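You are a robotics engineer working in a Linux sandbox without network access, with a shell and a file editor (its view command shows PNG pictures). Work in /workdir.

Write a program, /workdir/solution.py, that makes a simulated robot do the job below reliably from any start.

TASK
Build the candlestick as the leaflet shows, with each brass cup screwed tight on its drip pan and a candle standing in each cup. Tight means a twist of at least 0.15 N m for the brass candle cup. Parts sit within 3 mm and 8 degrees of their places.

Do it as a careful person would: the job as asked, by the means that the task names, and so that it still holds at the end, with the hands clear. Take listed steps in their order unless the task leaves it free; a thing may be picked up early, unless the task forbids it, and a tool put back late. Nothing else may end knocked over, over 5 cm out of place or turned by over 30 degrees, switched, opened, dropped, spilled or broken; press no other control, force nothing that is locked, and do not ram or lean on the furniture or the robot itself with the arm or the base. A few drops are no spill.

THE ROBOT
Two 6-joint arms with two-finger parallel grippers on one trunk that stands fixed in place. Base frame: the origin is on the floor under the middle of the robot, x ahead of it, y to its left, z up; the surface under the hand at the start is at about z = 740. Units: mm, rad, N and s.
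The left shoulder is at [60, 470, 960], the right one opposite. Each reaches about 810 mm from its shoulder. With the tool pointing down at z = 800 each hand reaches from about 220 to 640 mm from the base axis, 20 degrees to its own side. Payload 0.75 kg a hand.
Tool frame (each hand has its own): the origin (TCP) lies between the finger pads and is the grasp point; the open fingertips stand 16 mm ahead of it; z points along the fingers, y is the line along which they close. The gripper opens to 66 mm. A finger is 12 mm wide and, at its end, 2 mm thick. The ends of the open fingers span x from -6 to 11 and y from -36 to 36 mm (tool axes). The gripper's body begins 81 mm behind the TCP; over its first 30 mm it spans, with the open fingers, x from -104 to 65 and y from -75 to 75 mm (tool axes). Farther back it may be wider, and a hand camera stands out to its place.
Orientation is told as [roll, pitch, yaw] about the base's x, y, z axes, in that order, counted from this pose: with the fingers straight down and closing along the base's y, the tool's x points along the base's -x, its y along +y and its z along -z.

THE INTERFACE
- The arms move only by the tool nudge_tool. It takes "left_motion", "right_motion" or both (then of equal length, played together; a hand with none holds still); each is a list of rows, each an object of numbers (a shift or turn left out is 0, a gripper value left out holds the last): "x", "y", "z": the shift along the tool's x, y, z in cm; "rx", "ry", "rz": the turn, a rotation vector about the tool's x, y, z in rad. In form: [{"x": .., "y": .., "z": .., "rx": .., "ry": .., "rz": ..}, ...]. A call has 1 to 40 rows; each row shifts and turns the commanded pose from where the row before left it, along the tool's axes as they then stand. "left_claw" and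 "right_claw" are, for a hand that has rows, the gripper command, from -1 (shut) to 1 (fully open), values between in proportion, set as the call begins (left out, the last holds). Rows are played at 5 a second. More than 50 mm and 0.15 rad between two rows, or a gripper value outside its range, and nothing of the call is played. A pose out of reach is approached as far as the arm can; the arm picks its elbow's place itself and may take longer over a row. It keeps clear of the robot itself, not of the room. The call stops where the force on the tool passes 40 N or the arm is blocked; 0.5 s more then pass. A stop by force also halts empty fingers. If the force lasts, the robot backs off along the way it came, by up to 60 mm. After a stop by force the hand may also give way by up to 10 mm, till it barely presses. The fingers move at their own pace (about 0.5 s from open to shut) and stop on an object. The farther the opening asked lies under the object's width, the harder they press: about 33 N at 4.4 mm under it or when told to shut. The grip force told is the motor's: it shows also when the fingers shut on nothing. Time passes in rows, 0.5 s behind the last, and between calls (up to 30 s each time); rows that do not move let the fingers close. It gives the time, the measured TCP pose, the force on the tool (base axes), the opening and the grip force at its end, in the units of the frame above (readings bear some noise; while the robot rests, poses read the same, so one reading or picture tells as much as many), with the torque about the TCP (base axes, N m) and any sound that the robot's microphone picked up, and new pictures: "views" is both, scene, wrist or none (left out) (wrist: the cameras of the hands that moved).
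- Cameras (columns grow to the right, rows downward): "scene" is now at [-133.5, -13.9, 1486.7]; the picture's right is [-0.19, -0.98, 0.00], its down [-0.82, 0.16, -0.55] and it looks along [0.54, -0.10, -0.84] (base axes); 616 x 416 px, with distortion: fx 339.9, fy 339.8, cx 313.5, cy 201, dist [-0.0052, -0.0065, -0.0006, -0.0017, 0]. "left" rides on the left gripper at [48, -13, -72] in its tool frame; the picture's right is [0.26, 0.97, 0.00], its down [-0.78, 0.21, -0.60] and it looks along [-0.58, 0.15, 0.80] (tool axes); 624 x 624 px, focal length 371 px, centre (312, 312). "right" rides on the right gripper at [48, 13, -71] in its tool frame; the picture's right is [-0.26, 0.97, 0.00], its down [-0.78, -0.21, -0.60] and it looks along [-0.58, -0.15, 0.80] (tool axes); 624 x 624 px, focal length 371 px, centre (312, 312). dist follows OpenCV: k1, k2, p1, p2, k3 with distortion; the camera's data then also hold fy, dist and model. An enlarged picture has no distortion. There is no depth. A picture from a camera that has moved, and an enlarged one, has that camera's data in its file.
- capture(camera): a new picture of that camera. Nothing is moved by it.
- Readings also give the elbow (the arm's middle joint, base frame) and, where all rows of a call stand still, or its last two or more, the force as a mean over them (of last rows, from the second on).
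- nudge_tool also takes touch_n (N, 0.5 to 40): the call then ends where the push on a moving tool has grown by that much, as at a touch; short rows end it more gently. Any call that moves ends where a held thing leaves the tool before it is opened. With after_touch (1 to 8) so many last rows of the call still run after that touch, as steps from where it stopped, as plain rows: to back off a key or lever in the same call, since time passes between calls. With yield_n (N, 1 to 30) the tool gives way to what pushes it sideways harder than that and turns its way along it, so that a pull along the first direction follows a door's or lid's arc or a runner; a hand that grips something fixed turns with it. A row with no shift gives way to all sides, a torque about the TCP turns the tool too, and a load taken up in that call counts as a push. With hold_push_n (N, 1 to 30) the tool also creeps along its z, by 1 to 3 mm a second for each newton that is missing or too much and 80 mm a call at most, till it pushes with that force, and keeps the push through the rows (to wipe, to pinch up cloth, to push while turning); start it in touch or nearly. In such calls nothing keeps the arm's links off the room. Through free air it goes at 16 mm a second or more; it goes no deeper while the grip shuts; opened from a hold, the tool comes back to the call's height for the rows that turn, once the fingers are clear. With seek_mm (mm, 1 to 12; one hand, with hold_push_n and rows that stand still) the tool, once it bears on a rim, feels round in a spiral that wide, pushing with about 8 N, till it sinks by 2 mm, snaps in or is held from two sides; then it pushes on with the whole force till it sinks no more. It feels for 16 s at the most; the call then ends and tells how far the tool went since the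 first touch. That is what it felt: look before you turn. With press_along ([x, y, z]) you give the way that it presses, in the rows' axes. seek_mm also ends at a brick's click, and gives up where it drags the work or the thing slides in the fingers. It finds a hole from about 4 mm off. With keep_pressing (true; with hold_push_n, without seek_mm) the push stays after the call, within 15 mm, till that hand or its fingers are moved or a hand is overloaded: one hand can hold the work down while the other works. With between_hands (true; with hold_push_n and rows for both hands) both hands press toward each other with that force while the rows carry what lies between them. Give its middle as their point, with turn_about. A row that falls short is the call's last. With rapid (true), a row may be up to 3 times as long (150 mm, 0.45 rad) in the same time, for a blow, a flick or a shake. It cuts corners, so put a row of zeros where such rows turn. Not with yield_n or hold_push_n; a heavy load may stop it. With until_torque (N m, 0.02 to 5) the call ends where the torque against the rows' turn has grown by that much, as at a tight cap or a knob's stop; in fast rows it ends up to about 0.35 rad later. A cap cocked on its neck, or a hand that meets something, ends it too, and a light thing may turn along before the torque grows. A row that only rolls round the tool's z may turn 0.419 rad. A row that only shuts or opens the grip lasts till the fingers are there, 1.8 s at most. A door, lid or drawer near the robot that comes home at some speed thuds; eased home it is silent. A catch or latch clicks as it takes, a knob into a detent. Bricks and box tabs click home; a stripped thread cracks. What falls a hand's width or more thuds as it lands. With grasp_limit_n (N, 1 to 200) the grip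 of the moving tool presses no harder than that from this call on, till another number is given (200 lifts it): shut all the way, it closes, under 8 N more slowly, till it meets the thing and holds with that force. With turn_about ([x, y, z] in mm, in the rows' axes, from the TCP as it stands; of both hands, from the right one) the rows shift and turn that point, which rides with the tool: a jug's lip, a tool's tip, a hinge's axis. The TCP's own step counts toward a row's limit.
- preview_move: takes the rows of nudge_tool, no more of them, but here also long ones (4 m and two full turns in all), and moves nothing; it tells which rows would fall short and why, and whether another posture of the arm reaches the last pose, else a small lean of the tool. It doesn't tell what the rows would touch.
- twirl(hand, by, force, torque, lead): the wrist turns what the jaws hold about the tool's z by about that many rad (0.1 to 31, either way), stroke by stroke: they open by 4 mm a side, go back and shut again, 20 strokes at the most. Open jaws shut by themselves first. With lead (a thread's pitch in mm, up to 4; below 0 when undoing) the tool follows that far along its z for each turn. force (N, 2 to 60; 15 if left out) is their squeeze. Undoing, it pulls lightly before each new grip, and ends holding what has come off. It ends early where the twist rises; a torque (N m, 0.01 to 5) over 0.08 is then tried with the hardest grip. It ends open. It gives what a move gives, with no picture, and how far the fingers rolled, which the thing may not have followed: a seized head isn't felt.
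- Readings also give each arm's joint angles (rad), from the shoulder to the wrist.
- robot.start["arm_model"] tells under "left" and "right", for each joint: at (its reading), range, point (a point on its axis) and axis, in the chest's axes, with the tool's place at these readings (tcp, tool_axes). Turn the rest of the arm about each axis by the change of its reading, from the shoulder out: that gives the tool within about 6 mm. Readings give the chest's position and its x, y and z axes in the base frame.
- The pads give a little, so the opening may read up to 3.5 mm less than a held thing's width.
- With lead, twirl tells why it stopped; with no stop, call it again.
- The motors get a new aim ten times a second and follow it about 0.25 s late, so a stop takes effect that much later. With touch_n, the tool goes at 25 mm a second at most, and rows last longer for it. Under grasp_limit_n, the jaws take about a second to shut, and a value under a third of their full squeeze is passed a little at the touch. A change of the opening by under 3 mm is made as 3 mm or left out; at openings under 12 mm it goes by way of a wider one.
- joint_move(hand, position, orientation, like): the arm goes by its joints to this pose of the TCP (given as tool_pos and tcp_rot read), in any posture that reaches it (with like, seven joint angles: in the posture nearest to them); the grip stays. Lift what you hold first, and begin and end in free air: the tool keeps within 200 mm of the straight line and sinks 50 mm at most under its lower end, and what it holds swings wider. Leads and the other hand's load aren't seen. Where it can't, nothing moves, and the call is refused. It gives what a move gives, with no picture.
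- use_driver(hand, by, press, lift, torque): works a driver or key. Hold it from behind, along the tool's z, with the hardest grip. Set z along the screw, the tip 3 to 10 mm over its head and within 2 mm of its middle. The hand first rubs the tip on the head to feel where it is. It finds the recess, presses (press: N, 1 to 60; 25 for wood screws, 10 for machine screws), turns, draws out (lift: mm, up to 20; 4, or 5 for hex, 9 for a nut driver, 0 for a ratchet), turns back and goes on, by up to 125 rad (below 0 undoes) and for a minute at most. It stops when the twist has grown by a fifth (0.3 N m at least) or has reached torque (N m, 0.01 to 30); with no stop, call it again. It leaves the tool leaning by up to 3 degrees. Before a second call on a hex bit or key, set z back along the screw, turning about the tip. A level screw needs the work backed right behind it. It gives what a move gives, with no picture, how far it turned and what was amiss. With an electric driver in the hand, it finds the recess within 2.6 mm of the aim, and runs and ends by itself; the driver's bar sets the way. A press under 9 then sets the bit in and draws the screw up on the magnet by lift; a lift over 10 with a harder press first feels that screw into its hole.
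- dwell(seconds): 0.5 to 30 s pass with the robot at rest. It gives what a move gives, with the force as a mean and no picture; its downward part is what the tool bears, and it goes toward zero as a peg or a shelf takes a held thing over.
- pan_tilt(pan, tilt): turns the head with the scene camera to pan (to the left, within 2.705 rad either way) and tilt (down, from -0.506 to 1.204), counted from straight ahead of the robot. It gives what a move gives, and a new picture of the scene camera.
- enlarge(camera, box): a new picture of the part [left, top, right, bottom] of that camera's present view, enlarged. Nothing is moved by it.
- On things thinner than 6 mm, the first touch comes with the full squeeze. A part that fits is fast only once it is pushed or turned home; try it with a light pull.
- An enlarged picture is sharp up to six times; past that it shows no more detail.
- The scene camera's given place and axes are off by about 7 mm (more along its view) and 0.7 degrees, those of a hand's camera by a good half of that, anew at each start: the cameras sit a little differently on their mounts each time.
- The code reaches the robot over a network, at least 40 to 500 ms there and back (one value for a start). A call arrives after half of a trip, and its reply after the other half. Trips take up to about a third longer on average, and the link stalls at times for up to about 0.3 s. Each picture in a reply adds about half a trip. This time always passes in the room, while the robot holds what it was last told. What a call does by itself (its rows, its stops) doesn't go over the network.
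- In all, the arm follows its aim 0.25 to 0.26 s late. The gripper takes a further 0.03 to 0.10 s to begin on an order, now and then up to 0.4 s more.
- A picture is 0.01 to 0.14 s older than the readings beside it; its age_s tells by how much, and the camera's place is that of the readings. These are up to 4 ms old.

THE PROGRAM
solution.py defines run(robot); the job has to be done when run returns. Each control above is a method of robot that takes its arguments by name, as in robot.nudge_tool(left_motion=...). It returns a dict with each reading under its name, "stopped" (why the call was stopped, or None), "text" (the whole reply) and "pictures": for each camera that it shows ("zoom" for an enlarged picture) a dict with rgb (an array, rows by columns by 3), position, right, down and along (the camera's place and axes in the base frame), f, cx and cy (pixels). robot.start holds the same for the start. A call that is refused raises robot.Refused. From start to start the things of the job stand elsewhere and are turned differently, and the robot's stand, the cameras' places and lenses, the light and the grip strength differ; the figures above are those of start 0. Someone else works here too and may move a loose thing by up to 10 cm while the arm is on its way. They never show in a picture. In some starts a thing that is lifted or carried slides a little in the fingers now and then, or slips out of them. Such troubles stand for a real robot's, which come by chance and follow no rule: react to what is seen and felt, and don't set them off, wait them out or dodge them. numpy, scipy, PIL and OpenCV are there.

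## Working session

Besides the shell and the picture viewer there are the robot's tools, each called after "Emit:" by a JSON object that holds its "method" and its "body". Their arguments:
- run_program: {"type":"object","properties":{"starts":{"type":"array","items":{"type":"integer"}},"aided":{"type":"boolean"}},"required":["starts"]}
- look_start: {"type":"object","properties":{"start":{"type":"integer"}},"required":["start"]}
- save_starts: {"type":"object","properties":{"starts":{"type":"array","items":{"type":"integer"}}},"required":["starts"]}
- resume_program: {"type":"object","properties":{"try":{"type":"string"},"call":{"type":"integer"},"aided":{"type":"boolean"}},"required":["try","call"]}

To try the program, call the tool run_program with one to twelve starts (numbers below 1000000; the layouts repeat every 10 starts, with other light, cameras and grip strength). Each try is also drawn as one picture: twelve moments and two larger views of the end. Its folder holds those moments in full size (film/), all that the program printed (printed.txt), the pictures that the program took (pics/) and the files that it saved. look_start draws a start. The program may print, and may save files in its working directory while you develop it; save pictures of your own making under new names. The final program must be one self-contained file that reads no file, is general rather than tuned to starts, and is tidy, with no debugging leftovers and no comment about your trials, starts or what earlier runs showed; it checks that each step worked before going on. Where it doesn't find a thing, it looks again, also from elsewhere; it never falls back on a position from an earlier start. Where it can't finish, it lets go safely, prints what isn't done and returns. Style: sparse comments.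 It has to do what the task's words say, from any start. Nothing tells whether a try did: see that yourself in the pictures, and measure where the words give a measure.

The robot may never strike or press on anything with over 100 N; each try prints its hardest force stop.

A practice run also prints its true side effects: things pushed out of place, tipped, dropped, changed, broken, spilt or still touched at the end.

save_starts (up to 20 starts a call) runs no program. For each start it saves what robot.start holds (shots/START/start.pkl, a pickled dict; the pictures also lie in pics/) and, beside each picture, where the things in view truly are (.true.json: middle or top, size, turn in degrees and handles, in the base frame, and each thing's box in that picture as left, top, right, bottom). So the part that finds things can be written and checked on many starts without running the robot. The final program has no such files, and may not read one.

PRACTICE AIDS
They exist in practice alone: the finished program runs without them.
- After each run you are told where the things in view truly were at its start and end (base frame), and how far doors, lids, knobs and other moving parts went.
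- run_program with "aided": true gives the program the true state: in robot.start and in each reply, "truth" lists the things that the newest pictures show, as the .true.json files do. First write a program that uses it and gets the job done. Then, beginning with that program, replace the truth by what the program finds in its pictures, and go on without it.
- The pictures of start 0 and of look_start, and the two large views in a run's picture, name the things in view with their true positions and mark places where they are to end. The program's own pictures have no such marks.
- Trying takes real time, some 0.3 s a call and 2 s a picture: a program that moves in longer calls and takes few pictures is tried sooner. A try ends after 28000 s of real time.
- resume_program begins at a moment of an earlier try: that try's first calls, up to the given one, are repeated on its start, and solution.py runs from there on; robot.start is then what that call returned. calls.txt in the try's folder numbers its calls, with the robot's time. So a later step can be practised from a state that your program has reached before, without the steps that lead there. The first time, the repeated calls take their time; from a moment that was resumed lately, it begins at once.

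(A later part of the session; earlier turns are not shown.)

```bash
cd /workdir/dev; cat h_plan.py i_eyes.py
```

```text
# ---------------------------------------------------------------- room around the gripper

# Boxes in the tool frame: x from, x to, half width (for the fingers: beyond their inner face), z from, z to, whether it widens backwards.
FINGERS = np.array([(-5, 5, 1.5, -40, 16, 1), (-31, 21, 32, -80, -40, 0)])
BODY = np.array([(-33, 30, 76, -106, -78, 0), (-108, -30, 28, -140, -95, 0), (26, 64, 30, -100, -64, 0), (-42, 42, 42, -245, -100, 0)])
PLATFORM_FRONT, PLATFORM_TOP = 178.0, 862.0
NOTHING = np.zeros((0, 4))


def flat_gaps(X, spheres):
    """Distance seen from above between points and spheres."""
    return np.linalg.norm(X[..., None, :2] - spheres[:, :2], axis=-1) - spheres[:, 3]


def box_gap(G, boxes, spheres):
    """For each tool frame, the least distance between the boxes and the spheres."""
    low, high = G[:, :3, 3].min(0) - (260, 260, 90), G[:, :3, 3].max(0) + (260, 260, 300)
    spheres = spheres[((spheres[:, :3] > low) & (spheres[:, :3] < high)).all(1)].astype(np.float32)
    if not len(spheres):
        return np.full(len(G), 99.0)
    G = G.astype(np.float32)
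    x, y, z = (G[:, :3, :3].transpose(0, 2, 1) @ (spheres[:, :3].T - G[:, :3, 3:])).transpose(1, 0, 2)
    y, least = np.abs(y), np.float32(1e6)
    for x0, x1, half, z0, z1, widens in boxes.astype(np.float32):
        level = np.clip(z, z0, z1)
        if widens:
            x0, x1, half = x0 - 0.346 * (z1 - level), x1 + 0.209 * (z1 - level), half + 0.407 * (z1 - level)
        least = np.minimum(least, ((x - np.clip(x, x0, x1)) ** 2 + np.maximum(y - half, 0) ** 2) * (1 - 0.14 * widens) + (z - level) ** 2)
    return (np.sqrt(least) - spheres[:, 3]).min(1).astype(float)


def room(hand, q, opening, spheres, between=NOTHING, load=NOTHING):
    """Least clearance at each posture; `between` may lie between the fingers, `load` rides in the tool frame."""
    G = hand.pose(q)
    boxes = np.vstack([FINGERS + (0, 0, opening / 2, 0, 0, 0), BODY])
    X = G[:, :3, :3] @ np.vstack([grid(b[:2], (-b[2], b[2]), b[3:5]) for b in boxes[1:]]).T + G[:, :3, 3:]
    elbow, wrist, _ = links(hand.name, q + hand.linkage.bias[:6])
    gaps = [box_gap(G, boxes, spheres), box_gap(G, BODY, between), 1.5 * (X[:, 2].min(1) - TABLE),
            np.maximum(X[:, 0] - PLATFORM_FRONT, X[:, 2] - PLATFORM_TOP).min(1),
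            np.maximum(wrist[:, 0] - PLATFORM_FRONT - 14, wrist[:, 2] - PLATFORM_TOP - 75)]
    tall = np.vstack([spheres, between])
    tall = tall[tall[:, 2] + tall[:, 3] > min(wrist[:, 2].min(), elbow[:, 2].min()) - 80]
    if len(tall):
        along, offset = (elbow - wrist)[:, None] / FORE, tall[:, :3] - wrist[:, None]
        offset = offset - along * np.clip((offset * along).sum(2, keepdims=True), 0, FORE)
        gaps.append((np.linalg.norm(offset, axis=2) - tall[:, 3] - 45).min(1))
    if len(load):
        for_each = [np.c_[apply(T, load[:, :3]), load[:, 3]] for T in G]
        gaps.append([min(gap(L, spheres[np.abs(spheres[:, :3] - L[0, :3]).max(1) < 190]), (L[:, 2] - L[:, 3]).min() - TABLE + 8) for L in for_each])
    return np.min(gaps, 0)


def raised(hand, T, level):
    """The tool frame lifted to that height, and drawn in where the arm is too short."""
    T = shifted(T, UP * max(level - T[2, 3], 0))
    w = T[:3, 3] - WRIST * T[:3, 2] - SHOULDER[hand.name]
    excess = norm(w[:2]) - np.sqrt(max(592 ** 2 - w[2] ** 2, 1e4))
    return shifted(T, -max(excess, 0) * unit(w * (1, 1, 0))) if T[2, 3] <= level + 1 else T


def route(hand, goal, opening, spheres, load=NOTHING):
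    """The lowest joint path to the goal that keeps clear of the spheres; from a cramped place it begins with a step aside."""
    end, best = hand.posture(goal), (-1e9, None)
    for aside in np.vstack([np.zeros(3), ring(20, 0, 8)]):
        start = shifted(hand.T, aside)
        first = hand.line(hand.q, start) if aside.any() else [hand.q]
        for level in (0, 835, 865, 900, 940, 990, 1050, 1110):
            if 0 < level < min(start[2, 3], goal[2, 3]) + 5:
                continue
            up = hand.line(first[-1], raised(hand, start, level)) if level else first[-1:]
            down = hand.line(end, raised(hand, goal, level))[::-1] if level else [end]
            across = np.linspace(up[-1], down[0], int(np.abs(up[-1] - down[0]).max() / 0.035) + 2)
            path = np.vstack([hand.q, first, up, across, down, end])
            X = hand.pose(path)[:, :3, 3]
            gaps = room(hand, path, opening, spheres, load=load)
            needed = np.minimum.reduce([np.full(len(X), 20.0), gaps[0] - 2 + 0.25 * np.linalg.norm(X - X[0], axis=1),
                                        gaps[-1] - 2 + 0.25 * np.linalg.norm(X - X[-1], axis=1)])
            spare = min((gaps - needed).min(), 200 * (leeway(path).min() - min(leeway(path[[0, -1]]).min(), 0) + 0.06))
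            if spare >= 0:
                return path
            best = max(best, (spare - 3 * aside.any(), path), key=lambda b: b[0])
        if best[0] > -3:
            break
    if best[0] < -10:
        raise Trouble("no free way for the %s hand" % hand.name)
    return best[1]


class Ground:
    """Where the table is bare, and spheres over whatever else stands on it, from the scene camera's view."""
    STEP = 14.0

    def __init__(self, view, colours, bodies):
        covered = view.silhouette(bodies)
        bare = cv2.morphologyEx(colours.bare.astype(np.uint8), cv2.MORPH_OPEN, np.ones((3, 3), np.uint8))
        _, labels, sizes, _ = cv2.connectedComponentsWithStats(bare, connectivity=4)
        self.top = np.zeros_like(bare)
        cv2.fillConvexPoly(self.top, cv2.convexHull(cv2.findNonZero(np.uint8(labels == 1 + sizes[1:, 4].argmax()))), 1)
        near = cv2.dilate(covered, np.ones((7, 7), np.uint8)) | cv2.dilate(covered, np.ones((41, 41), np.uint8)) & ~colours.coloured
        inner = cv2.erode(self.top, np.ones((13, 13), np.uint8)) > 0
        clutter = (near == 0) & (bare == 0) & (inner | colours.coloured & (colours.light > 0.6))
        rims = cv2.morphologyEx(np.log(colours.light + 0.1), cv2.MORPH_GRADIENT, np.ones((3, 3), np.uint8)) > 0.12
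        rims &= (cv2.erode(self.top, np.ones((21, 21), np.uint8)) > 0) & (cv2.dilate(covered, np.ones((61, 61), np.uint8)) == 0)
        rims &= cv2.dilate(np.uint8(clutter & (colours.coloured | (colours.light < 0.3))), np.ones((15, 15), np.uint8)) == 0
        clutter |= cv2.morphologyEx(np.uint8(rims), cv2.MORPH_CLOSE, np.ones((45, 45), np.uint8)) > 0
        clutter = cv2.morphologyEx(np.uint8(clutter), cv2.MORPH_OPEN, np.ones((5, 5), np.uint8))
        self.clutter = cv2.morphologyEx(clutter, cv2.MORPH_CLOSE, np.ones((9, 9), np.uint8))
        self.view = View(self.top[..., None], view.f, *view.c, view.T)
        self.cells = np.stack(np.meshgrid(*[np.arange(a, b, self.STEP) for a, b in BENCH.T], [TABLE], indexing="ij"), -1)[:, :, 0]
        self.refresh(view.T)

    def marked(self, mask, X):
        uv = np.clip(np.round(self.view.project(X)).astype(int), 0, (self.view.w - 1, self.view.h - 1))
        return mask[uv[..., 1], uv[..., 0]] > 0

    def cluttered(self, X):
        return self.marked(self.clutter, X)

    def refresh(self, camera, parts=NOTHING):
        """Sets up the spheres for the camera's place as now believed, but not where known parts lie."""
        self.view.T = camera
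        above = self.cells[:, :, None] + UP * np.array([2, 8, 14, 21, 28, 35])[:, None]
        height = 7 * np.cumprod(self.cluttered(above), 2).sum(2) * (flat_gaps(self.cells, parts).min(-1, initial=99) > 11)
        self.spheres = balls(self.cells[height > 0] + UP * (height[height > 0, None] - 7), 7)

    def block(self, X):
        cv2.circle(self.clutter, tuple(int(c) for c in self.view.project(X * (1, 1, 0) + UP * (TABLE + 5))), 22, 1, -1)

    def carries(self, X, radius):
        rim = X[..., None, :] * (1, 1, 0) + ring(radius, TABLE, 12)
        return (self.marked(self.top, rim) & on_bench(rim)).all(-1)


# ---------------------------------------------------------------- grasps

Grasp = namedtuple("Grasp", "G height width opening mass")


class Grasps:
    """Tool frames in the part's own frame; grasps of one family differ only by a turn that leaves the part the same."""

    def __init__(self, kind, spins, leans, heights, ahead, width, margin, roll=0.0):
        self.width, self.opening, self.mass = width, min(width + margin, 66), kind.mass
        table = grid(spins, sorted({s * lean for lean in leans for s in (1, -1)}), heights)
        R = turns(2, np.radians(table[:, 0])) @ turns(1, np.radians(table[:, 1])) @ DOWNWARD @ rot_z(roll)
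        G = frames(UP * table[:, 2:] - ahead * R[..., 2], R)
        clear = box_gap(G, BODY, kind.spheres) > 5
        self.G, self.table = G[clear], table[clear]

    def __getitem__(self, i):
        return Grasp(self.G[i], self.table[i, 2], self.width, self.opening, self.mass)

    @lru_cache(None)
    def families(self, symmetry):
        keys = np.c_[self.table[:, 0] % (360 / symmetry) if symmetry else 0 * self.table[:, 0], self.table[:, 1:]]
        return np.unique(keys, axis=0, return_inverse=True)[1].ravel()


@lru_cache(None)
def grasp_sets(kind, rest):
    """The usual grasps, then those for far or cramped places."""
    height, ahead, width, spins = kind.grip
    if kind is FOOT:
        return [Grasps(kind, spins, (20, 28, 36, 44, 50), (60, 75, 90), ahead, width, 26)]
    if rest == UPRIGHT:
        fine = np.arange(0, 360, 7.5) if len(spins) > 8 else np.add.outer(spins, (-7, 0, 7)).ravel()
        heights = (height, height + {CANDLE: 8, CUP: 4, SPACER: 5}.get(kind, 0))
        return [Grasps(kind, spins, (0, 10, 20, 28, 36, 44, 50, 56), [height], ahead, width, 17),
                Grasps(kind, fine, (0, 6, 12, 18, 24, 29) + tuple(range(33, 61, 3)), set(heights), ahead, width, 10)]
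    if rest == UPSIDE_DOWN:
        return [Grasps(kind, spins, (124, 130, 136), [kind.height / 2], ahead, width, 17)]
    spins, ahead = spins if kind.symmetry == 2 else ROUND, max(ahead, 21.3 - kind.side)
    sets = [Grasps(kind, spins, (44, 50, 56, 62, 75, 90, 105, 120), [height], ahead, width, 17),
            Grasps(kind, spins, range(48, 140, 6), (0.7 * height, height, 1.17 * height), ahead, width, 9)]
    if kind in (CUP, SPACER):
        sets.append(Grasps(kind, range(0, 360, 6), [90], [kind.height / 2], ahead, kind.height, 12, np.pi / 2))
    return sets


def rate(hand, G, grasp, spheres, hover, between=NOTHING, wanted=True, lenience=0.0, lifting=True):
    """Cost of working at each tool frame, coming from `hover` away; infinite where it can't be done."""
    cost = np.full(len(G), np.inf)
    tilt = np.arccos(np.clip(-G[:, 2, 2], -1, 1))
    tips = G[:, 2, 3] - TABLE - np.abs(G[:, 2, :3]) @ (5, grasp.opening / 2, 16) + 2 * lenience
    index = np.flatnonzero(wanted & (tilt < 1.1 + lenience) & (np.abs(G[:, 2, 1]) < 0.2 + 0.05 * lenience) & (tips > 1))
    G, tilt = G[index], tilt[index]
    q, above = hand.solve(G), hand.solve(frames(G[:, :3, 3] + np.broadcast_to(hover, (len(cost), 3))[index], G[:, :3, :3]))
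    spare, excess = np.minimum(leeway(q), leeway(above)) + 0.012 * lenience, lifting * strain(q, grasp.mass) - hand.strength
    ok = (spare > 0) & (np.abs(q - above).max(1) < 0.8 + lenience) & (excess < 0)
    if ok.any():
        gaps = room(hand, np.vstack([q[ok], above[ok]]), grasp.opening, spheres, between).reshape(2, -1).min(0) + 2 * lenience
        glance = np.arccos(np.clip(0.58 * G[ok, 2, 0] - 0.8 * G[ok, 2, 2], -1, 1))
        cost[index[ok]] = np.where(gaps > min(0.26 * (grasp.opening - grasp.width), 4.5), (tilt[ok] / 0.7) ** 2 + 0.04 / (spare[ok] + 0.03)
                                   + 2 * np.maximum(glance - 0.65, 0) ** 2 + (10 / np.maximum(gaps, 2)) ** 1.5
                                   + 30 * np.maximum(excess[ok] + 0.05, 0), np.inf)
    return cost


def overload(hand, G, grasp):
    """How much nearer to the shoulder the part should be, for the arm to lift it with ease."""
    excess = strain(hand.solve(G), grasp.mass) - hand.strength
    return np.where(excess > -0.025, (excess + 0.05) / STRAIN_PER_MM, 0)


def best_pair(first, second, families):
    """The cheapest two grasps of one family: their cost and their indices."""
    least = np.full(families.max() + 1, np.inf)
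    np.minimum.at(least, families, second)
    i = (first + least[families]).argmin()
    return first[i] + least[families[i]], i, np.where(families == families[i], second, np.inf).argmin()

# ---------------------------------------------------------------- keeping track of the parts

class Eyes:
    """Holds the belief about the parts and feeds it from the cameras."""

    def __init__(self, robot):
        self.robot, self.belief = robot, Belief()
        self.hands = [Hand(robot, self.belief, name) for name in HANDS]
        self.parts = [Part(self.belief, kind) for kind in KINDS for _ in range(kind.count)]
        self.slots = make_slots()
        self.foot = self.slots[0].part = self.parts[0]
        self.top_cup = self.slots[-6]
        self.scene = self.ground = None
        self.missed, self.doubtful = [], False

    def of_kind(self, kind):
        return [p for p in self.parts if p.kind is kind]

    def lost(self):
        return [p for p in self.parts if not p.known and p.kind.grip]

    def lose(self, part, how):
        part.known = False
        self.missed.append((part.kind, part.T))
        raise Trouble("the %s %s" % (part.kind.name, how))

    def obstacles(self, *but):
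        return np.vstack([self.ground.spheres] + [p.spheres for p in self.parts if p.known and p not in but])

    def bodies(self, viewer, *but):
        camera = inv(viewer.T)
        bodies = [(p.kind.shape, camera @ p.T) for p in self.parts if p.known and p not in but]
        for hand in self.hands:
            if viewer is hand.camera:
                bodies += [(blades(hand.width), camera @ hand.T), (roots(hand.width), camera @ hand.T)]
        return [(shape, T) for shape, T in bodies if shape.stuff == BLACK or apply(T, shape.middle)[2] > 10]

    def overview(self):
        """The whole work area, stitched from enlarged pictures of the scene camera."""
        if self.scene is None:
            self.wide = View.of(self.robot.pan_tilt(pan=0.0, tilt=0.88)["pictures"]["scene"])
            self.scene = Node(self.belief, None, self.wide.T, variances(8, 8, 14, 0.014, 0.014, 0.014))
        wide, pics = self.wide, []
        for near, far in ((BENCH[0, 0] - 15, 470), (440, BENCH[1, 0] + 50)):
            uv = wide.project([(x, y, TABLE) for x in (near, far) for y in BENCH[:, 1]])
            low, high = np.maximum(uv.min(0), 0), np.minimum(uv.max(0), (wide.w, wide.h))
            edges = np.linspace(low[0], high[0], 4)
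            for left, right in zip(edges, edges[1:]):
                box = [max(int(left) - 3, 0), int(low[1]), min(int(right) + 3, wide.w), int(high[1])]
                pics.append(self.robot.enlarge(camera="scene", box=box)["pictures"]["zoom"])
        view = View.stitched(pics, 1100)
        view.T = self.scene.T
        return view

    def map_table(self):
        view, leaflet = self.overview(), self.parts[-1]
        self.wide.T, colours = self.scene.T, Colours(view)
        leaflet.lay(leaflet_in(self.wide), 10, 0.02)
        self.adopt(view, self.scene, colours=colours, wary=False)
        self.measure(view, self.scene, leaflet, least=0.3)
        self.ground = Ground(view, colours, self.bodies(self.scene))

    def picture(self, hand):
        pic = hand.reply.get("pictures", {}).pop(hand.name, None) or self.robot.capture(camera=hand.name)["pictures"][hand.name]
        view = View.of(pic)
        view.T = hand.camera.T
        return view

    def adopt(self, view, viewer, anyhow=False, region=BENCH, colours=None, wary=True):
        """Looks in the picture for the parts whose place is not known, resting as usual or anyhow; if wary, not among other things."""
        lost = self.lost() + [p for p in self.of_kind(RACK) if not (p.known or anyhow)]
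        wanted = {p.kind: (sum(o.kind is p.kind for o in lost), rests_of(p.kind, anyhow)) for p in lost}
        fingers = [b for b in self.bodies(viewer) if b[0].stuff == BLACK]
        phantoms = [(kind, T) for kind, T in self.missed if sum(k is kind and norm((F - T)[:3, 3]) < 8 for k, F in self.missed) == 2]
        known = [(p.kind, p.T) for p in self.parts if p.known and (self.foot.known or not p.mounted)]
        barred = lambda X: wary and self.ground.cluttered(X)
        for sighting in detect(view, wanted, known + phantoms, fingers, region, colours, barred) if lost else ():
            part = next(p for p in self.of_kind(sighting.kind) if not p.known)
            part.lay(sighting.T, 40, 0.3)
            part.turn_known, part.vague = False, anyhow and viewer is self.scene
            self.belief.fuse(viewer, part, sighting.fit, model_noise(view, part.kind.shape, sighting.fit.T))
        view.T = viewer.T

    def blur(self, view, shape, T, S):
        """How far off in pixels the outline may be, as a whole and at its ends."""
        sight = T[:3, :3].T @ apply(T, shape.middle)
        J = (np.eye(3) - np.outer(unit(sight), unit(sight))) @ np.c_[np.eye(3), np.cross(np.eye(3), shape.middle).T]
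        ends = shape.radius * np.sqrt(np.trace(S[3:, 3:]) + unit(sight) @ S[:3, :3] @ unit(sight) / norm(sight) ** 2)
        return np.sqrt(np.linalg.eigvalsh(J @ S @ J.T)[-1]) * view.f / norm(sight), ends * view.f / norm(sight)

    def measure(self, view, viewer, part, doubt=None, least=0.5, starts=(np.eye(4),)):
        """Fits the part where it is expected, give or take `doubt`; tells the fit, and believes a good one."""
        shape = part.kind.shape
        T, _, S = self.belief.between(viewer, part)
        hiding = overlapping(view, shape, T, self.bodies(viewer, part))
        noise, extra = model_noise(view, shape, T), np.zeros((6, 6)) if doubt is None else doubt
        whole, ends = self.blur(view, shape, T, S + extra)
        reach = float(np.clip(3 + ends, 4, 9))
        fitted = lambda start, cov: fit_edges(view, [(shape, np.eye(4))], start, np.linalg.inv(cov + noise), hiding,
                                              min(3 * whole, 70) if whole > 1.7 else 0, (reach, 0.7 * reach, 3, 2))
        fit = max((fitted(T @ F, S + extra) for F in starts), key=lambda f: f.share)
        if part.kind.symmetry == 4 and not part.mounted and view.f > 1.6 * norm(T[:3, 3]):
            bare = part is self.foot and self.slots[2].part is None
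            turn = post_turn(view, fit.T, hiding) if bare and fit.share >= least else None
            if turn is not None and abs(turn) > 0.17 and part.parent is None:
                part.turn(turn + untwist(inv(T) @ fit.T)[5])
                extra = extra + variances(0, 0, 0, 0, 0, 0.06)
                fit = fitted(fit.T @ frame(R=rot_z(turn)), S + extra)
            elif turn is None and (not part.turn_known if bare else part is not self.foot and fit.share < 0.9):
                loose = extra + variances(0, 0, 0, 0, 0, 0.2)
                turned = max((fitted(T @ frame(R=rot_z(a)), S + loose) for a in (0, 0.26, -0.26, 0.52, -0.52, 0.78)), key=lambda f: f.share)
                if bare or turned.share > fit.share + 0.06:
                    fit, extra = turned, loose
            part.turn_known |= fit.share >= least
        if fit.share >= least and fit.count >= 18:
            part.loosen(extra)
            fit.believed = self.belief.fuse(viewer, part, fit, noise, 40)
        view.T = viewer.T
        return fit

    def in_view(self, view, farthest):
        camera, seen = inv(view.T), []
        for p in self.parts:
            P = apply(camera, p.middle)
            if p.known and p.kind is not LEAFLET and P[2] > 20 and norm(P) < farthest + p.kind.shape.radius:
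                if view.inside(view.pixel(P), -0.5 * p.kind.shape.radius * view.f / P[2]):
                    seen.append((norm(P) - p.kind.shape.radius, p))
        return [p for _, p in sorted(seen, key=lambda s: s[0])]

    def orient(self, view, viewer):
        """Puts the camera right by all loose parts at once, while its own place is too vague for single fits."""
        parts = [p for p in self.in_view(view, 520) if p.parent is None]
        if not parts:
            return
        anchor = min(parts, key=lambda p: norm(view.project(p.middle) - view.c))
        T, _, S = self.belief.between(viewer, anchor)
        whole, _ = self.blur(view, anchor.kind.shape, T, S)
        if whole > 7 and len(parts) > 2:
            group = [(p.kind.shape, inv(anchor.T) @ p.T) for p in parts]
            fingers = [b for b in self.bodies(viewer) if b[0].stuff == BLACK]
            fit = max((fit_edges(view, group, frame(R=rot_z(roll)) @ T, np.linalg.inv(S + variances(2, 2, 2, 0.01, 0.01, 0.01)), fingers,
                                 min(3 * whole, 75), (14, 10, 7, 5, 4, 3)) for roll in (0, -0.05, 0.05)), key=lambda f: f.count)
            if fit.share > 0.25:
                self.belief.fuse(viewer, anchor, fit, variances(2, 2, 2, 0.008, 0.008, 0.008))
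                view.T = viewer.T

    def look(self, hand, *sought):
        """Updates what the hand's camera sees; true if all the sought parts are found."""
        view = self.picture(hand)
        self.orient(view, hand.camera)
        others = [p for p in self.in_view(view, 380) if p not in sought and p is not hand.held][:7]
        fits = {p: self.measure(view, hand.camera, p, least=0.5 if p in sought else 0.6) for p in list(sought) + others}
        for part in sought:
            for shift, turn in ((2, 0.06), (6, 0.2)):
                if not fits[part].believed or fits[part].share < 0.7:
                    rocks = part.kind is CUP and rest_of(part.T) == LYING
                    lean, rise = (turn, shift) if part.parent else (turn, shift / 3) if rocks else (0.003, 0.2)
                    doubt = in_own_axes(part.local, (shift, shift, rise, lean, lean, turn))
                    tips = (0, -0.08, 0.08, -0.18, 0.18) if part is hand.held else (0,)
                    starts = [inv(part.local) @ frame(R=rot_y(tip)) @ part.local for tip in tips]
                    least = max(0.55, fits[part].share + (0.1 if fits[part].believed else -0.05))
                    again = self.measure(view, hand.camera, part, doubt, least, starts)
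                    fits[part] = again if again.believed else fits[part]
        self.view, self.fits = view, fits
        return all(fits[p].believed for p in sought)

    def look_for(self, hand, part):
        """Looks at a part on the table; where it is not as expected, or was seen only from afar, it is sought afresh."""
        seen = self.look(hand, part)
        if (not seen or part.vague) and not (part is self.foot and self.slots[1].part):
            before, X = part.T, part.middle
            part.known = False
            self.adopt(self.view, hand.camera, True, np.clip([X[:2] - 140, X[:2] + 140], *BENCH), wary=not self.ground.cluttered(X))
            if seen and not part.known:
                part.known = True
            elif part.known and part is self.foot:
                self.keep_turn(before)
            seen, part.vague = part.known, False
        return seen

    def keep_turn(self, T):
        """Of the foot's four like turns, takes the one nearest to T."""
        quarter = np.pi / 2 * np.round(heading(self.foot.T[:3, :3].T @ T[:3, 0]) / (np.pi / 2))
        if quarter and self.foot.known:
            self.foot.lay(self.foot.T @ frame(R=rot_z(quarter)), 2.0, 0.05)

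    def find_candlestick(self, view, colours):
        """Looks for the foot with all that is on it as one thing, within a quarter turn of where it was."""
        base = frame(self.foot.T[:3, 3], rot_z(np.pi / 2))
        built = [(slot.kind, inv(base) @ slot.planned(self.foot.T)) for slot in self.slots if slot.part]
        shape = Shape([(apply(T, kind.shape.V[a:b]), stuff) for kind, T in built for a, b, stuff in kind.shape.pieces])
        whole = Kind("candlestick", shape, [spheres_at(*b) for b in built], 2, None)
        for sighting in detect(view, {whole: (1, [UPRIGHT])}, [], (), base[:2, 3] + [[-130], [130]], colours):
            move = untwist(inv(base) @ sighting.T)
            if norm(move[:2]) > 4 or abs(move[5]) > 0.04:
                self.foot.lay(sighting.T @ inv(base) @ self.foot.T, 3.0, 0.03)
                for slot in self.slots[1:5]:
                    if slot.done:
                        slot.mount(slot.part)

    def check_fingers(self, hand, view):
        """Finds where the camera sits on the hand from the fingers' outline."""
        T = inv(hand.camera.local)
        fit = max((fit_edges(view, [(blades(hand.width), np.eye(4))], shifted(T, (0, 0, dz)), spread(8, 8, 8, 0.005, 0.005, 0.005),
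                             [(roots(hand.width), shifted(T, (0, 0, dz)))], 40, (16, 10, 6, 4, 3, 2)) for dz in (-10, -3, 4, 11)),
                  key=lambda f: f.share)
        good = fit.share > 0.75 and self.belief.fuse(hand.camera, hand.tool, fit, variances(0.2, 0.2, 0.3, 0.002, 0.002, 0.002))
        view.T = hand.camera.T
        return good
```

```bash
cd /workdir/dev; cat j_skills.py
```

```text
# ---------------------------------------------------------------- picking up, setting down, fitting on

class Slot:
    """A place on the candlestick: on which part, where on it, and how far above it a part first meets its guide."""

    def __init__(self, kind, carrier, local, entry):
        self.kind, self.carrier, self.local, self.entry, self.part, self.done = kind, carrier, local, entry, None, False

    def planned(self, site):
        return site if self.carrier is None else self.carrier.planned(site) @ self.local

    @property
    def T(self):
        return self.carrier.part.T @ self.local

    def mount(self, part):
        part.put(self.carrier.part, self.local, variances(*PLAY[part.kind]))
        part.known, part.mounted, self.part = True, True, part

    def unmount(self):
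        part, self.part, self.done = self.part, None, False
        part.put(None, part.T, np.zeros((6, 6)))
        part.mounted = False
        return part

    def offset(self, part):
        return apply(inv(self.T), part.T[:3, 3])

    def skew(self):
        return heading((inv(self.local) @ self.part.local)[:3, 0])

    def seated(self):
        error = inv(self.local) @ self.part.local
        return abs(error[2, 3]) < 3 and norm(error[:2, 3]) < 4 and error[2, 2] > np.cos(0.13)


PAN_FLOOR, CUP_FLOOR = 3.0, 14.6
STROKE, TIGHT = 2.7, 0.26
POST_PLAY, SWEEP = 0.12, 0.27
FORKS = Grasps(CUP, (0, 180), (0, 12, 24), [30], 6.5, 26.5, 20)
PLAY = {BALL: (0.4, 0.4, 0.3, 0.01, 0.01, 0.06), SPACER: (0.4, 0.4, 0.4, 0.015, 0.015, 0.06),
        LONG: (0.4, 0.4, 0.4, 0.015, 0.015, 0.06), SHORT: (0.4, 0.4, 0.5, 0.015, 0.015, 0.06),
        PAN: (0.5, 0.5, 0.3, 0.015, 0.015, 0.003), CUP: (0.3, 0.3, 0.5, 0.01, 0.01, 0.003), CANDLE: (1, 1, 1.5, 0.03, 0.03, 0.003)}


def make_slots():
    """The leaflet's places in its order, the foot first."""
    slots, z = [Slot(FOOT, None, np.eye(4), 0)], POST_BASE
    for kind, thickness, turn in ((BALL, 40, 0), (LONG, LONG.hub, 0), (SPACER, 34, 0), (SHORT, SHORT.hub, np.pi / 2)):
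        slots.append(Slot(kind, slots[0], frame(UP * z, rot_z(turn)), POST_TOP - z))
        z += thickness
    studs = [(arm, (s * arm.kind.reach, 0, arm.kind.seat), arm.kind.stud) for arm in (slots[2], slots[4]) for s in (1, -1)]
    studs.append((slots[4], (0, 0, SHORT.hub), POST_TOP - z))
    cups = [Slot(CUP, arm, frame(at + UP * PAN_FLOOR), length - PAN_FLOOR) for arm, at, length in studs]
    return (slots + [Slot(PAN, arm, frame(at), length) for arm, at, length in studs] + cups
            + [Slot(CANDLE, cup, frame(UP * CUP_FLOOR), CUP.height - CUP_FLOOR) for cup in cups])


def hover_over(kind, G, T):
    """Where the open fingers wait before they go down round a part, from the grasp."""
    if kind is FOOT:
        return -42 * G[..., :3, 2] * (1, 1, 0) / np.linalg.norm(G[..., :2, 2], axis=-1, keepdims=True) + 14 * UP
    top = (spheres_at(kind, T) @ (0, 0, 1, 1)).max()
    return UP * np.maximum(top + 32 - G[..., 2, 3], 42)[..., None]


def slideway(hand, part, spheres):
    """The shift that brings a part on the table 1 mm nearer to the shoulder, and how many of those are free."""
    own, inward, ways = part.spheres, unit((SHOULDER[hand.name] - part.middle) * (1, 1, 0)), []
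    spheres = np.vstack([spheres[flat_gaps(part.middle, spheres) < 300], [0, 0, 0, 1]])
    for turn in (0, 0.35, -0.35, 0.7, -0.7):
        way = rot_z(turn) @ inward / np.cos(turn)
        gaps = (flat_gaps(own[:, :3] + np.arange(0, 111, 10)[:, None, None] * way, spheres).min(2) - own[:, 3]).min(1)
        ways.append((way, 10 * np.cumprod(gaps[1:] > min(10, gaps[0] - 1)).sum()))
    return max(ways, key=lambda w: w[1])


class Skills(Eyes):
    def __init__(self, robot):
        super().__init__(robot)
        self.parked = set()

    def parking(self, hand):
        side = np.sign(SHOULDER[hand.name][1])
        return frame((280, side * 500, 1060), rot_z(side * 0.13) @ DOWNWARD)

    def park(self, hand):
        if hand.name not in self.parked:
            self.travel(hand, self.parking(hand), alone=False)
            self.parked.add(hand.name)

    def travel(self, hand, goal, opening=None, look=False, alone=True):
        for other in self.hands if alone else ():
            if other is not hand:
                self.park(other)
        self.parked.discard(hand.name)
        load = spheres_at(hand.held.kind, hand.held.local) if hand.held else NOTHING
        path = route(hand, goal, hand.width if hand.held else max(hand.width, opening or 0), self.obstacles(hand.held), load)
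        hand.follow(path, 0.8 if hand.held else 1.0, opening, look)

    def pick(self, hand, part, grasp):
        """Takes the part and lifts it; false if it turns out to lie otherwise than planned."""
        planned = part.T
        hover = hover_over(part.kind, planned @ grasp.G, planned)
        self.travel(hand, shifted(planned @ grasp.G, hover), grasp.opening, look=True)
        if not self.look_for(hand, part):
            self.lose(part, "is not where it was")
        change, G, spheres = untwist(inv(planned) @ part.T), part.T @ grasp.G, self.obstacles(part)
        if norm(change[:3]) > 8 or norm(change[3:]) > 0.17 or rate(hand, G[None], grasp, spheres, hover, lenience=1, lifting=False) > 99:
            return False
        slide = overload(hand, G, grasp)
        if slide:
            way, free = slideway(hand, part, spheres)
            slide = way * min(slide, free)
        if norm((hand.T[:3, 3] - hover - G[:3, 3])[:2]) > 4:
            hand.go(shifted(G, 0.8 * hover))
        held_at = apply(inv(grasp.G), UP * grasp.height)
        if grasp.opening < grasp.width + 13:
            hand.go(shifted(G, 0.55 * hover))
            hand.sink(held_at, apply(G, held_at) + 0.4 * hover, 4.5, 0.9)
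        else:
            hand.go(shifted(G, 9 * UP))
        hand.sink(held_at, apply(G, held_at), 4.5, 0.9)
        if not -4 < hand.grip(0) - grasp.width < min(2.5, 0.15 * grasp.width):
            hand.grip(grasp.opening)
            part.loosen(in_own_axes(part.T, (4, 4, 0, 0, 0, 0.1 * bool(part.kind.symmetry))))
            part.turn_known = False
            raise Trouble("the fingers did not shut on the %s" % part.kind.name)
        local, hand.origin = inv(hand.T) @ part.T, shifted(part.T, slide)
        local[1, 3] -= apply(local, UP * grasp.height)[1]
        part.put(hand.tool, local, in_own_axes(local, (1.0, 0.3, 1.0, 0.012, 0.035, 0.03)))
        hand.held, hand.grasp, hand.unloaded = part, grasp, hand.trim.copy()
        if np.any(slide):
            hand.go(shifted(hand.T, slide), 0.2, free=False)
        if part.kind is not FOOT:
            level = hand.T[2, 3]
            hand.go(shifted(hand.T, 30 * UP))
            if hand.T[2, 3] < level + 8:
                hand.strength -= 0.03
                raise Trouble("the %s hand does not lift the %s" % (hand.name, part.kind.name))
        return True

    def feel_hold(self, hand):
        part = hand.held
        if hand.width < hand.grasp.width - 6:
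            part.put(None, part.T, np.zeros((6, 6)))
            hand.held, hand.trim = None, hand.unloaded
            self.lose(part, "slipped out of the fingers")

    def check_hold(self, hand, *sought):
        self.feel_hold(hand)
        hand.held.loosen(in_own_axes(hand.held.local, (0.3, 0.05, 0.3, 0.003, 0.015, 0.003)))
        return self.look(hand, hand.held, *sought)

    def let_go(self, hand, opening=None):
        part, T = hand.held, hand.held.T
        hand.grip(opening or hand.grasp.opening - 1)
        hand.held, hand.trim = None, hand.unloaded
        return part, T

    def set_down(self, hand, goal):
        part = hand.held
        self.travel(hand, shifted(goal @ inv(part.local), 24 * UP), look=True)
        self.check_hold(hand)
        G = goal @ inv(part.local)
        hand.go(shifted(G, 8 * UP))
        if not hand.sink(np.zeros(3), G[:3, 3] + (0.5 if rest_of(goal) == LYING else -1.0) * UP, give=5):
            if hand.T[2, 3] > G[2, 3] + 7 and norm((goal - hand.origin)[:3, 3]) > 5:
                self.ground.block(goal[:3, 3])
                raise Trouble("something lies where the %s was to go" % part.kind.name)
            hand.ease()
        self.leave(hand)

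    def leave(self, hand):
        """Opens the fingers on a part that stands on the table, and sees that it does."""
        part, T = self.let_go(hand)
        G = hand.T
        part.lay(rested(part.kind, T), 1.5, 0.04)
        hand.go(shifted(G, hover_over(part.kind, G, part.T)), look=True)
        if not self.look_for(hand, part):
            self.lose(part, "did not stay where it was put")

    def retreat(self, hand):
        """Lifts the hand, and what it holds, clear of whatever is right under it."""
        low = hand.held.spheres if hand.held else balls([hand.T[:3, 3]], 16)
        below = self.around(hand.held.T if hand.held else hand.T, hand.held)[1]
        lift = (below @ (0, 0, 1, 1)).max(initial=TABLE + 20) + 15 - (low @ (0, 0, 1, -1)).min()
        if lift > 0:
            hand.go(raised(hand, hand.T, hand.T[2, 3] + lift))

    def around(self, T, *but):
        """The obstacles apart from those on the axis of T, and those on it."""
        spheres = self.obstacles(*but)
        on_axis = np.linalg.norm(spheres[:, :2] - T[:2, 3], axis=1) < 23
        return spheres[~on_axis], spheres[on_axis]

    def shake(self, how=1.0):
        """Allows for what a touch may have done to the candlestick."""
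        self.foot.loosen(variances(0.4, 0.4, 0, 0, 0, 0.008) * how ** 2)
        for slot in self.slots[1:]:
            if slot.part is not None and slot.kind is not CUP:
                sigmas = np.array(PLAY[slot.kind]) / 2
                sigmas[5] *= how if slot.kind.symmetry == 2 else 1
                slot.part.loosen(variances(*sigmas))

    def sees_candlestick(self):
        """Whether the last look has shown the candlestick, and its arms above all, where they should be."""
        built = {slot: self.fits[slot.part] for slot in self.slots if slot.done and slot.part in self.fits}
        arms = [fit for slot, fit in built.items() if slot.kind not in (FOOT, BALL, SPACER)]
        points = sum(fit.points for fit in arms)
        unseen = sum(fit.points for fit in built.values()) > 30 and not any(fit.believed for fit in built.values())
        return not unseen and (points <= 60 or sum(fit.count for fit in arms) >= 0.45 * points)

    def check_candlestick(self):
        if not self.sees_candlestick():
            self.doubtful = True
            raise Trouble("the candlestick is not where it was")

    def line_up(self, hand, slot, spin):
        """Brings the held part just over its guide; gives the tool frame for each height of the part over its place."""
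        part, carrier = hand.held, slot.carrier.part
        at = lambda lift: slot.T @ frame(UP * lift, spin) @ inv(part.local)
        over = at(slot.entry + 22)
        spheres, between = self.around(slot.T, part)
        asides = np.array([shifted(over, -back * unit(over[:3, 0] * (1, 1, 0))) for back in (34, 20, 0, -20, -34)])
        q, guide = hand.solve(asides), np.array([apply(inv(G @ hand.camera.local) @ slot.T, UP * slot.entry) for G in asides])
        free = (leeway(q) > 0.01) & (q[:, 2] > 0.35) & (room(hand, q, hand.width, spheres, between, spheres_at(part.kind, part.local)) > 8)
        free[2], shown = True, np.abs(guide[:, :2]).max(1) < 0.6 * guide[:, 2]
        self.travel(hand, asides[np.argmax(free * (1 + shown))], look=True)
        self.check_hold(hand, carrier)
        if not self.sees_candlestick():
            self.shake(4)
            self.check_hold(hand, carrier)
        self.check_candlestick()
        if not self.fits[part].believed:
            raise Trouble("the %s is not seen in the fingers" % part.kind.name)
        for _ in range(3):
            hand.go(at(slot.entry + 21))
            hand.go(at(slot.entry + 12), look=True)
            expected = slot.offset(part)
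            self.check_hold(hand, carrier)
            if norm((slot.offset(part) - expected)[:2]) < 2:
                break
            self.shake(2)
        hand.sink(part.local[:3, 3], apply(slot.T, UP * (slot.entry + 2)), within=0.45)
        return at

    def fit_on(self, hand, slot, spin):
        """Lowers the held part over its post or stud, or into its cup, and lets go."""
        part = hand.held
        for _ in range(4):
            at = self.line_up(hand, slot, spin)
            _, between = self.around(slot.T, part)
            lowest = next(lift for lift in np.arange(-2.0, 200, 2) if box_gap(at(lift)[None], BODY, between)[0] > 5)
            guided = max(slot.entry - (27 if slot.entry > 25 else 6), lowest)
            hand.sink(part.local[:3, 3], apply(slot.T, UP * guided), within=1.5)
            on = slot.offset(part)[2] < max(guided, 0) + 2.5
            if on:
                stride, give = (10, 13) if guided > 25 else (4, 6)
                hand.sink(part.local[:3, 3], apply(slot.T, UP * lowest), stride, give=give)
            self.shake()
            if on and part.kind.symmetry:
                on = slot.offset(part)[2] < max(lowest, 0) + 4.5
            elif on:
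                on = self.check_hold(hand) and slot.offset(part)[2] < guided + 1 and norm(slot.offset(part)[:2]) < 5
            if on:
                break
            hand.go(at(slot.entry + 22))
        else:
            raise Trouble("the %s would not go on" % part.kind.name)
        self.let_go(hand)
        slot.mount(part)
        self.settle(hand, slot)

    def settle(self, hand, slot):
        """Draws the open hand back and sees that the part sits in its place."""
        part, G = slot.part, hand.T
        top = max((s[2] + s[3] for s in self.around(slot.T)[1]))
        hand.go(shifted(G, 22 * UP), look=True)
        seen = self.look(hand, part) or self.fits[part].points < 30
        hand.go(raised(hand, G, max(top + 30, G[2, 3] + 30)))
        slot.done = seen and slot.seated()
        if not slot.done:
            raise Trouble("the %s does not sit in its place" % part.kind.name)

    def screw_on(self, hand, slot, spin):
        """Sets the cup on its stud and gives it the first turn without letting go."""
        part = hand.held
        q = hand.solve(slot.T @ frame(UP * (slot.entry + 10), spin) @ inv(part.local))
        spin = rot_z(q[5] + STROKE) @ spin
        for _ in range(4):
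            at = self.line_up(hand, slot, spin)
            hand.sink(part.local[:3, 3], apply(slot.T, UP * 3.5), 2.5, within=1.2, give=4)
            self.shake()
            hand.roll(STROKE - hand.q[5], 0.7, look=True)
            if self.check_hold(hand) and slot.offset(part)[2] < slot.entry - 3.3:
                break
            hand.roll(-STROKE - hand.q[5])
            hand.go(at(slot.entry + 22))
        else:
            raise Trouble("the cup would not go on its stud")
        self.let_go(hand, 36)
        slot.mount(part)
        part.local = shifted(part.local, 3.5 * UP)
        self.tighten(hand, slot)

    def tighten(self, hand, slot):
        """Turns the cup stroke by stroke, with the open fingers round it, until the wrist feels it tight."""
        part, axis = slot.part, -hand.flange.local[:3, 3]
        for _ in range(10):
            hand.roll(-STROKE - hand.q[5], look=True)
            self.shake()
            part.loosen(variances(0, 0, 0.8, 0, 0, 0))
            if not self.look(hand, part):
                self.doubtful = True
                raise Trouble("the cup is not seen on its stud")
            target = apply(part.T, UP * (CUP.grip[0] + CUP.grip[1]))
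            if not -12 < (target - apply(hand.T, axis))[2] < 4:
                hand.go(shifted(hand.T, target + 4 * UP - apply(hand.T, axis)))
            hand.sink(axis, target, within=1.2)
            if not -3 < hand.grip(0) - CUP.grip[2] < 2:
                hand.grip(44)
                raise Trouble("the fingers did not shut on the cup")
            felt = self.stroke(hand, axis)
            hand.grip(36)
            if felt > 0.85 * TIGHT:
                break
        else:
            raise Trouble("the cup does not come tight")
        self.shake(2.5)
        slot.mount(part)
        self.settle(hand, slot)

    def stroke(self, hand, axis):
        """Gives the most twist felt. Near the seat it goes in small steps, as pads that slip would push the cup aside."""
        start, felt, small, loaded = apply(hand.T, axis), 0.0, 0, 0
        for _ in range(24):
            if felt > TIGHT or loaded > 8 or hand.q[5] > STROKE - 0.05 or norm((apply(hand.T, axis) - start)[:2]) > 7:
                break
            if small > 0 or felt > 0.13:
                hand.roll(0.12, rest=2)
                small, loaded = small - 1, loaded + (felt > 0.13)
            else:
                hand.roll(STROKE - hand.q[5], 0.5, until_torque=0.08)
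                small = 4
            felt = max(felt, hand.felt_twist())
        return felt

    # -- the arms have play on the post until the top cup clamps them

    def fork(self, arm, sweep):
        """Brings open fingers down round one of the arm's cups; gives the hand and the cup's slot."""
        rated = []
        for cup in [slot for slot in self.slots if slot.kind is CUP and slot.carrier is arm][:2]:
            spheres, facing_away = self.around(cup.T)[0], FORKS.G[:, 0, 0] * cup.local[0, 3] < 0
            for hand in self.hands:
                cost = 3.0 * facing_away + sum(rate(hand, T @ cup.local @ FORKS.G, FORKS, spheres, 40 * UP, lifting=False)
                                               for T in (arm.part.T, arm.T @ frame(R=rot_z(sweep))))
                rated.append((cost.min(), hand, cup, FORKS[cost.argmin()]))
        cost, hand, cup, grasp = min(rated, key=lambda r: r[0])
        if cost == np.inf:
            raise Trouble("the %s is out of reach" % arm.kind.name)
        hand.grasp = grasp
        self.travel(hand, shifted(cup.T @ grasp.G, 36 * UP), grasp.opening, look=True)
        self.look_at_arm(hand, cup)
        hand.go(shifted(cup.T @ grasp.G, 6 * UP))
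        hand.sink(np.zeros(3), (cup.T @ grasp.G)[:3, 3], within=1.5)
        self.look_at_arm(hand, cup)
        return hand, cup

    def look_at_arm(self, hand, cup):
        if not self.look(hand, cup.part):
            self.doubtful = True
            raise Trouble("the %s is not where it was" % cup.carrier.kind.name)

    def push(self, hand, cup, skew, firmly=False):
        """Pushes the cup with the side of a finger until its arm has that skew; what lies on the arm goes along."""
        arm, slack = cup.carrier, (hand.width - FORKS.width) / 2
        at = lambda turn: (arm.part.T @ frame(R=rot_z(turn)) @ cup.local @ hand.grasp.G)[:3, 3]
        turn, start = skew - arm.skew(), at(0)
        way = hand.T[:3, 1] * np.sign(hand.T[:3, 1] @ (at(turn) - start))
        goal = at(turn) + slack * way
        if norm(goal - hand.T[:3, 3]) > 6:
            hand.go(frame(goal - 3 * way * (not firmly), hand.T[:3, :3]), 0.2, free=not firmly)
        if not firmly:
            hand.sink(np.zeros(3), goal, within=0.4)
        turn *= max((hand.T[:3, 3] - start) @ way - slack, 0) / ((at(turn) - start) @ way)
        for slot in self.slots[self.slots.index(arm):5]:
            slot.part.turn(turn)
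            slot.part.loosen(variances(0.3, 0.3, 0, 0, 0, 0.005 + 0.2 * abs(turn)))
        hand.go(frame(at(0), hand.T[:3, :3]), 0.3, look=True)

    def find_square(self, hand, cup, way):
        """Turns the long arm until it takes the foot along; it then stands at the end of its play."""
        stood = self.foot.T[:3, 3]
        for _ in range(3):
            self.push(hand, cup, way * SWEEP, firmly=True)
            beyond = cup.carrier.skew() - way * POST_PLAY
            self.foot.turn(beyond)
            self.foot.loosen(variances(3, 3, 0, 0, 0, 0.05))
            for slot in self.slots[1:5]:
                slot.part.turn(np.clip(slot.skew() - beyond, -POST_PLAY, POST_PLAY) - slot.skew())
                slot.part.put(self.foot, slot.part.local, variances(*PLAY[slot.kind][:5], 0.001 if slot is cup.carrier else 0.02))
            self.look_at_arm(hand, cup)
            if norm(self.foot.T[:3, 3] - stood) > 1.5:
                return

    def sweep_gap(self, way):
        built = [slot.part for slot in self.slots if slot.part]
        spheres, about = np.vstack([p.spheres for p in built]), self.foot.T
        swept = [np.c_[apply(about @ frame(R=rot_z(way * turn)) @ inv(about), spheres[:, :3]), spheres[:, 3]] for turn in (SWEEP / 2, SWEEP)]
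        return min(gap(S, self.obstacles(*built)) for S in swept)

    def square_arms(self):
        """Sets the long arm to the middle of its play, and the short arm straight across it."""
        long_arm, short_arm = self.slots[2], self.slots[4]
        way = max((1, -1), key=lambda w: min(self.sweep_gap(w), 20) + 10 * w * long_arm.skew())
        for arm, sweep in ((long_arm, way * SWEEP * (self.sweep_gap(way) > 5)), (short_arm, 0)):
            hand, cup = self.fork(arm, sweep)
            if sweep:
                self.find_square(hand, cup, way)
            for _ in range(5):
                if abs(arm.skew()) * arm.kind.reach > 0.6:
                    self.push(hand, cup, 0.0)
                    self.look_at_arm(hand, cup)
            self.retreat(hand)
```

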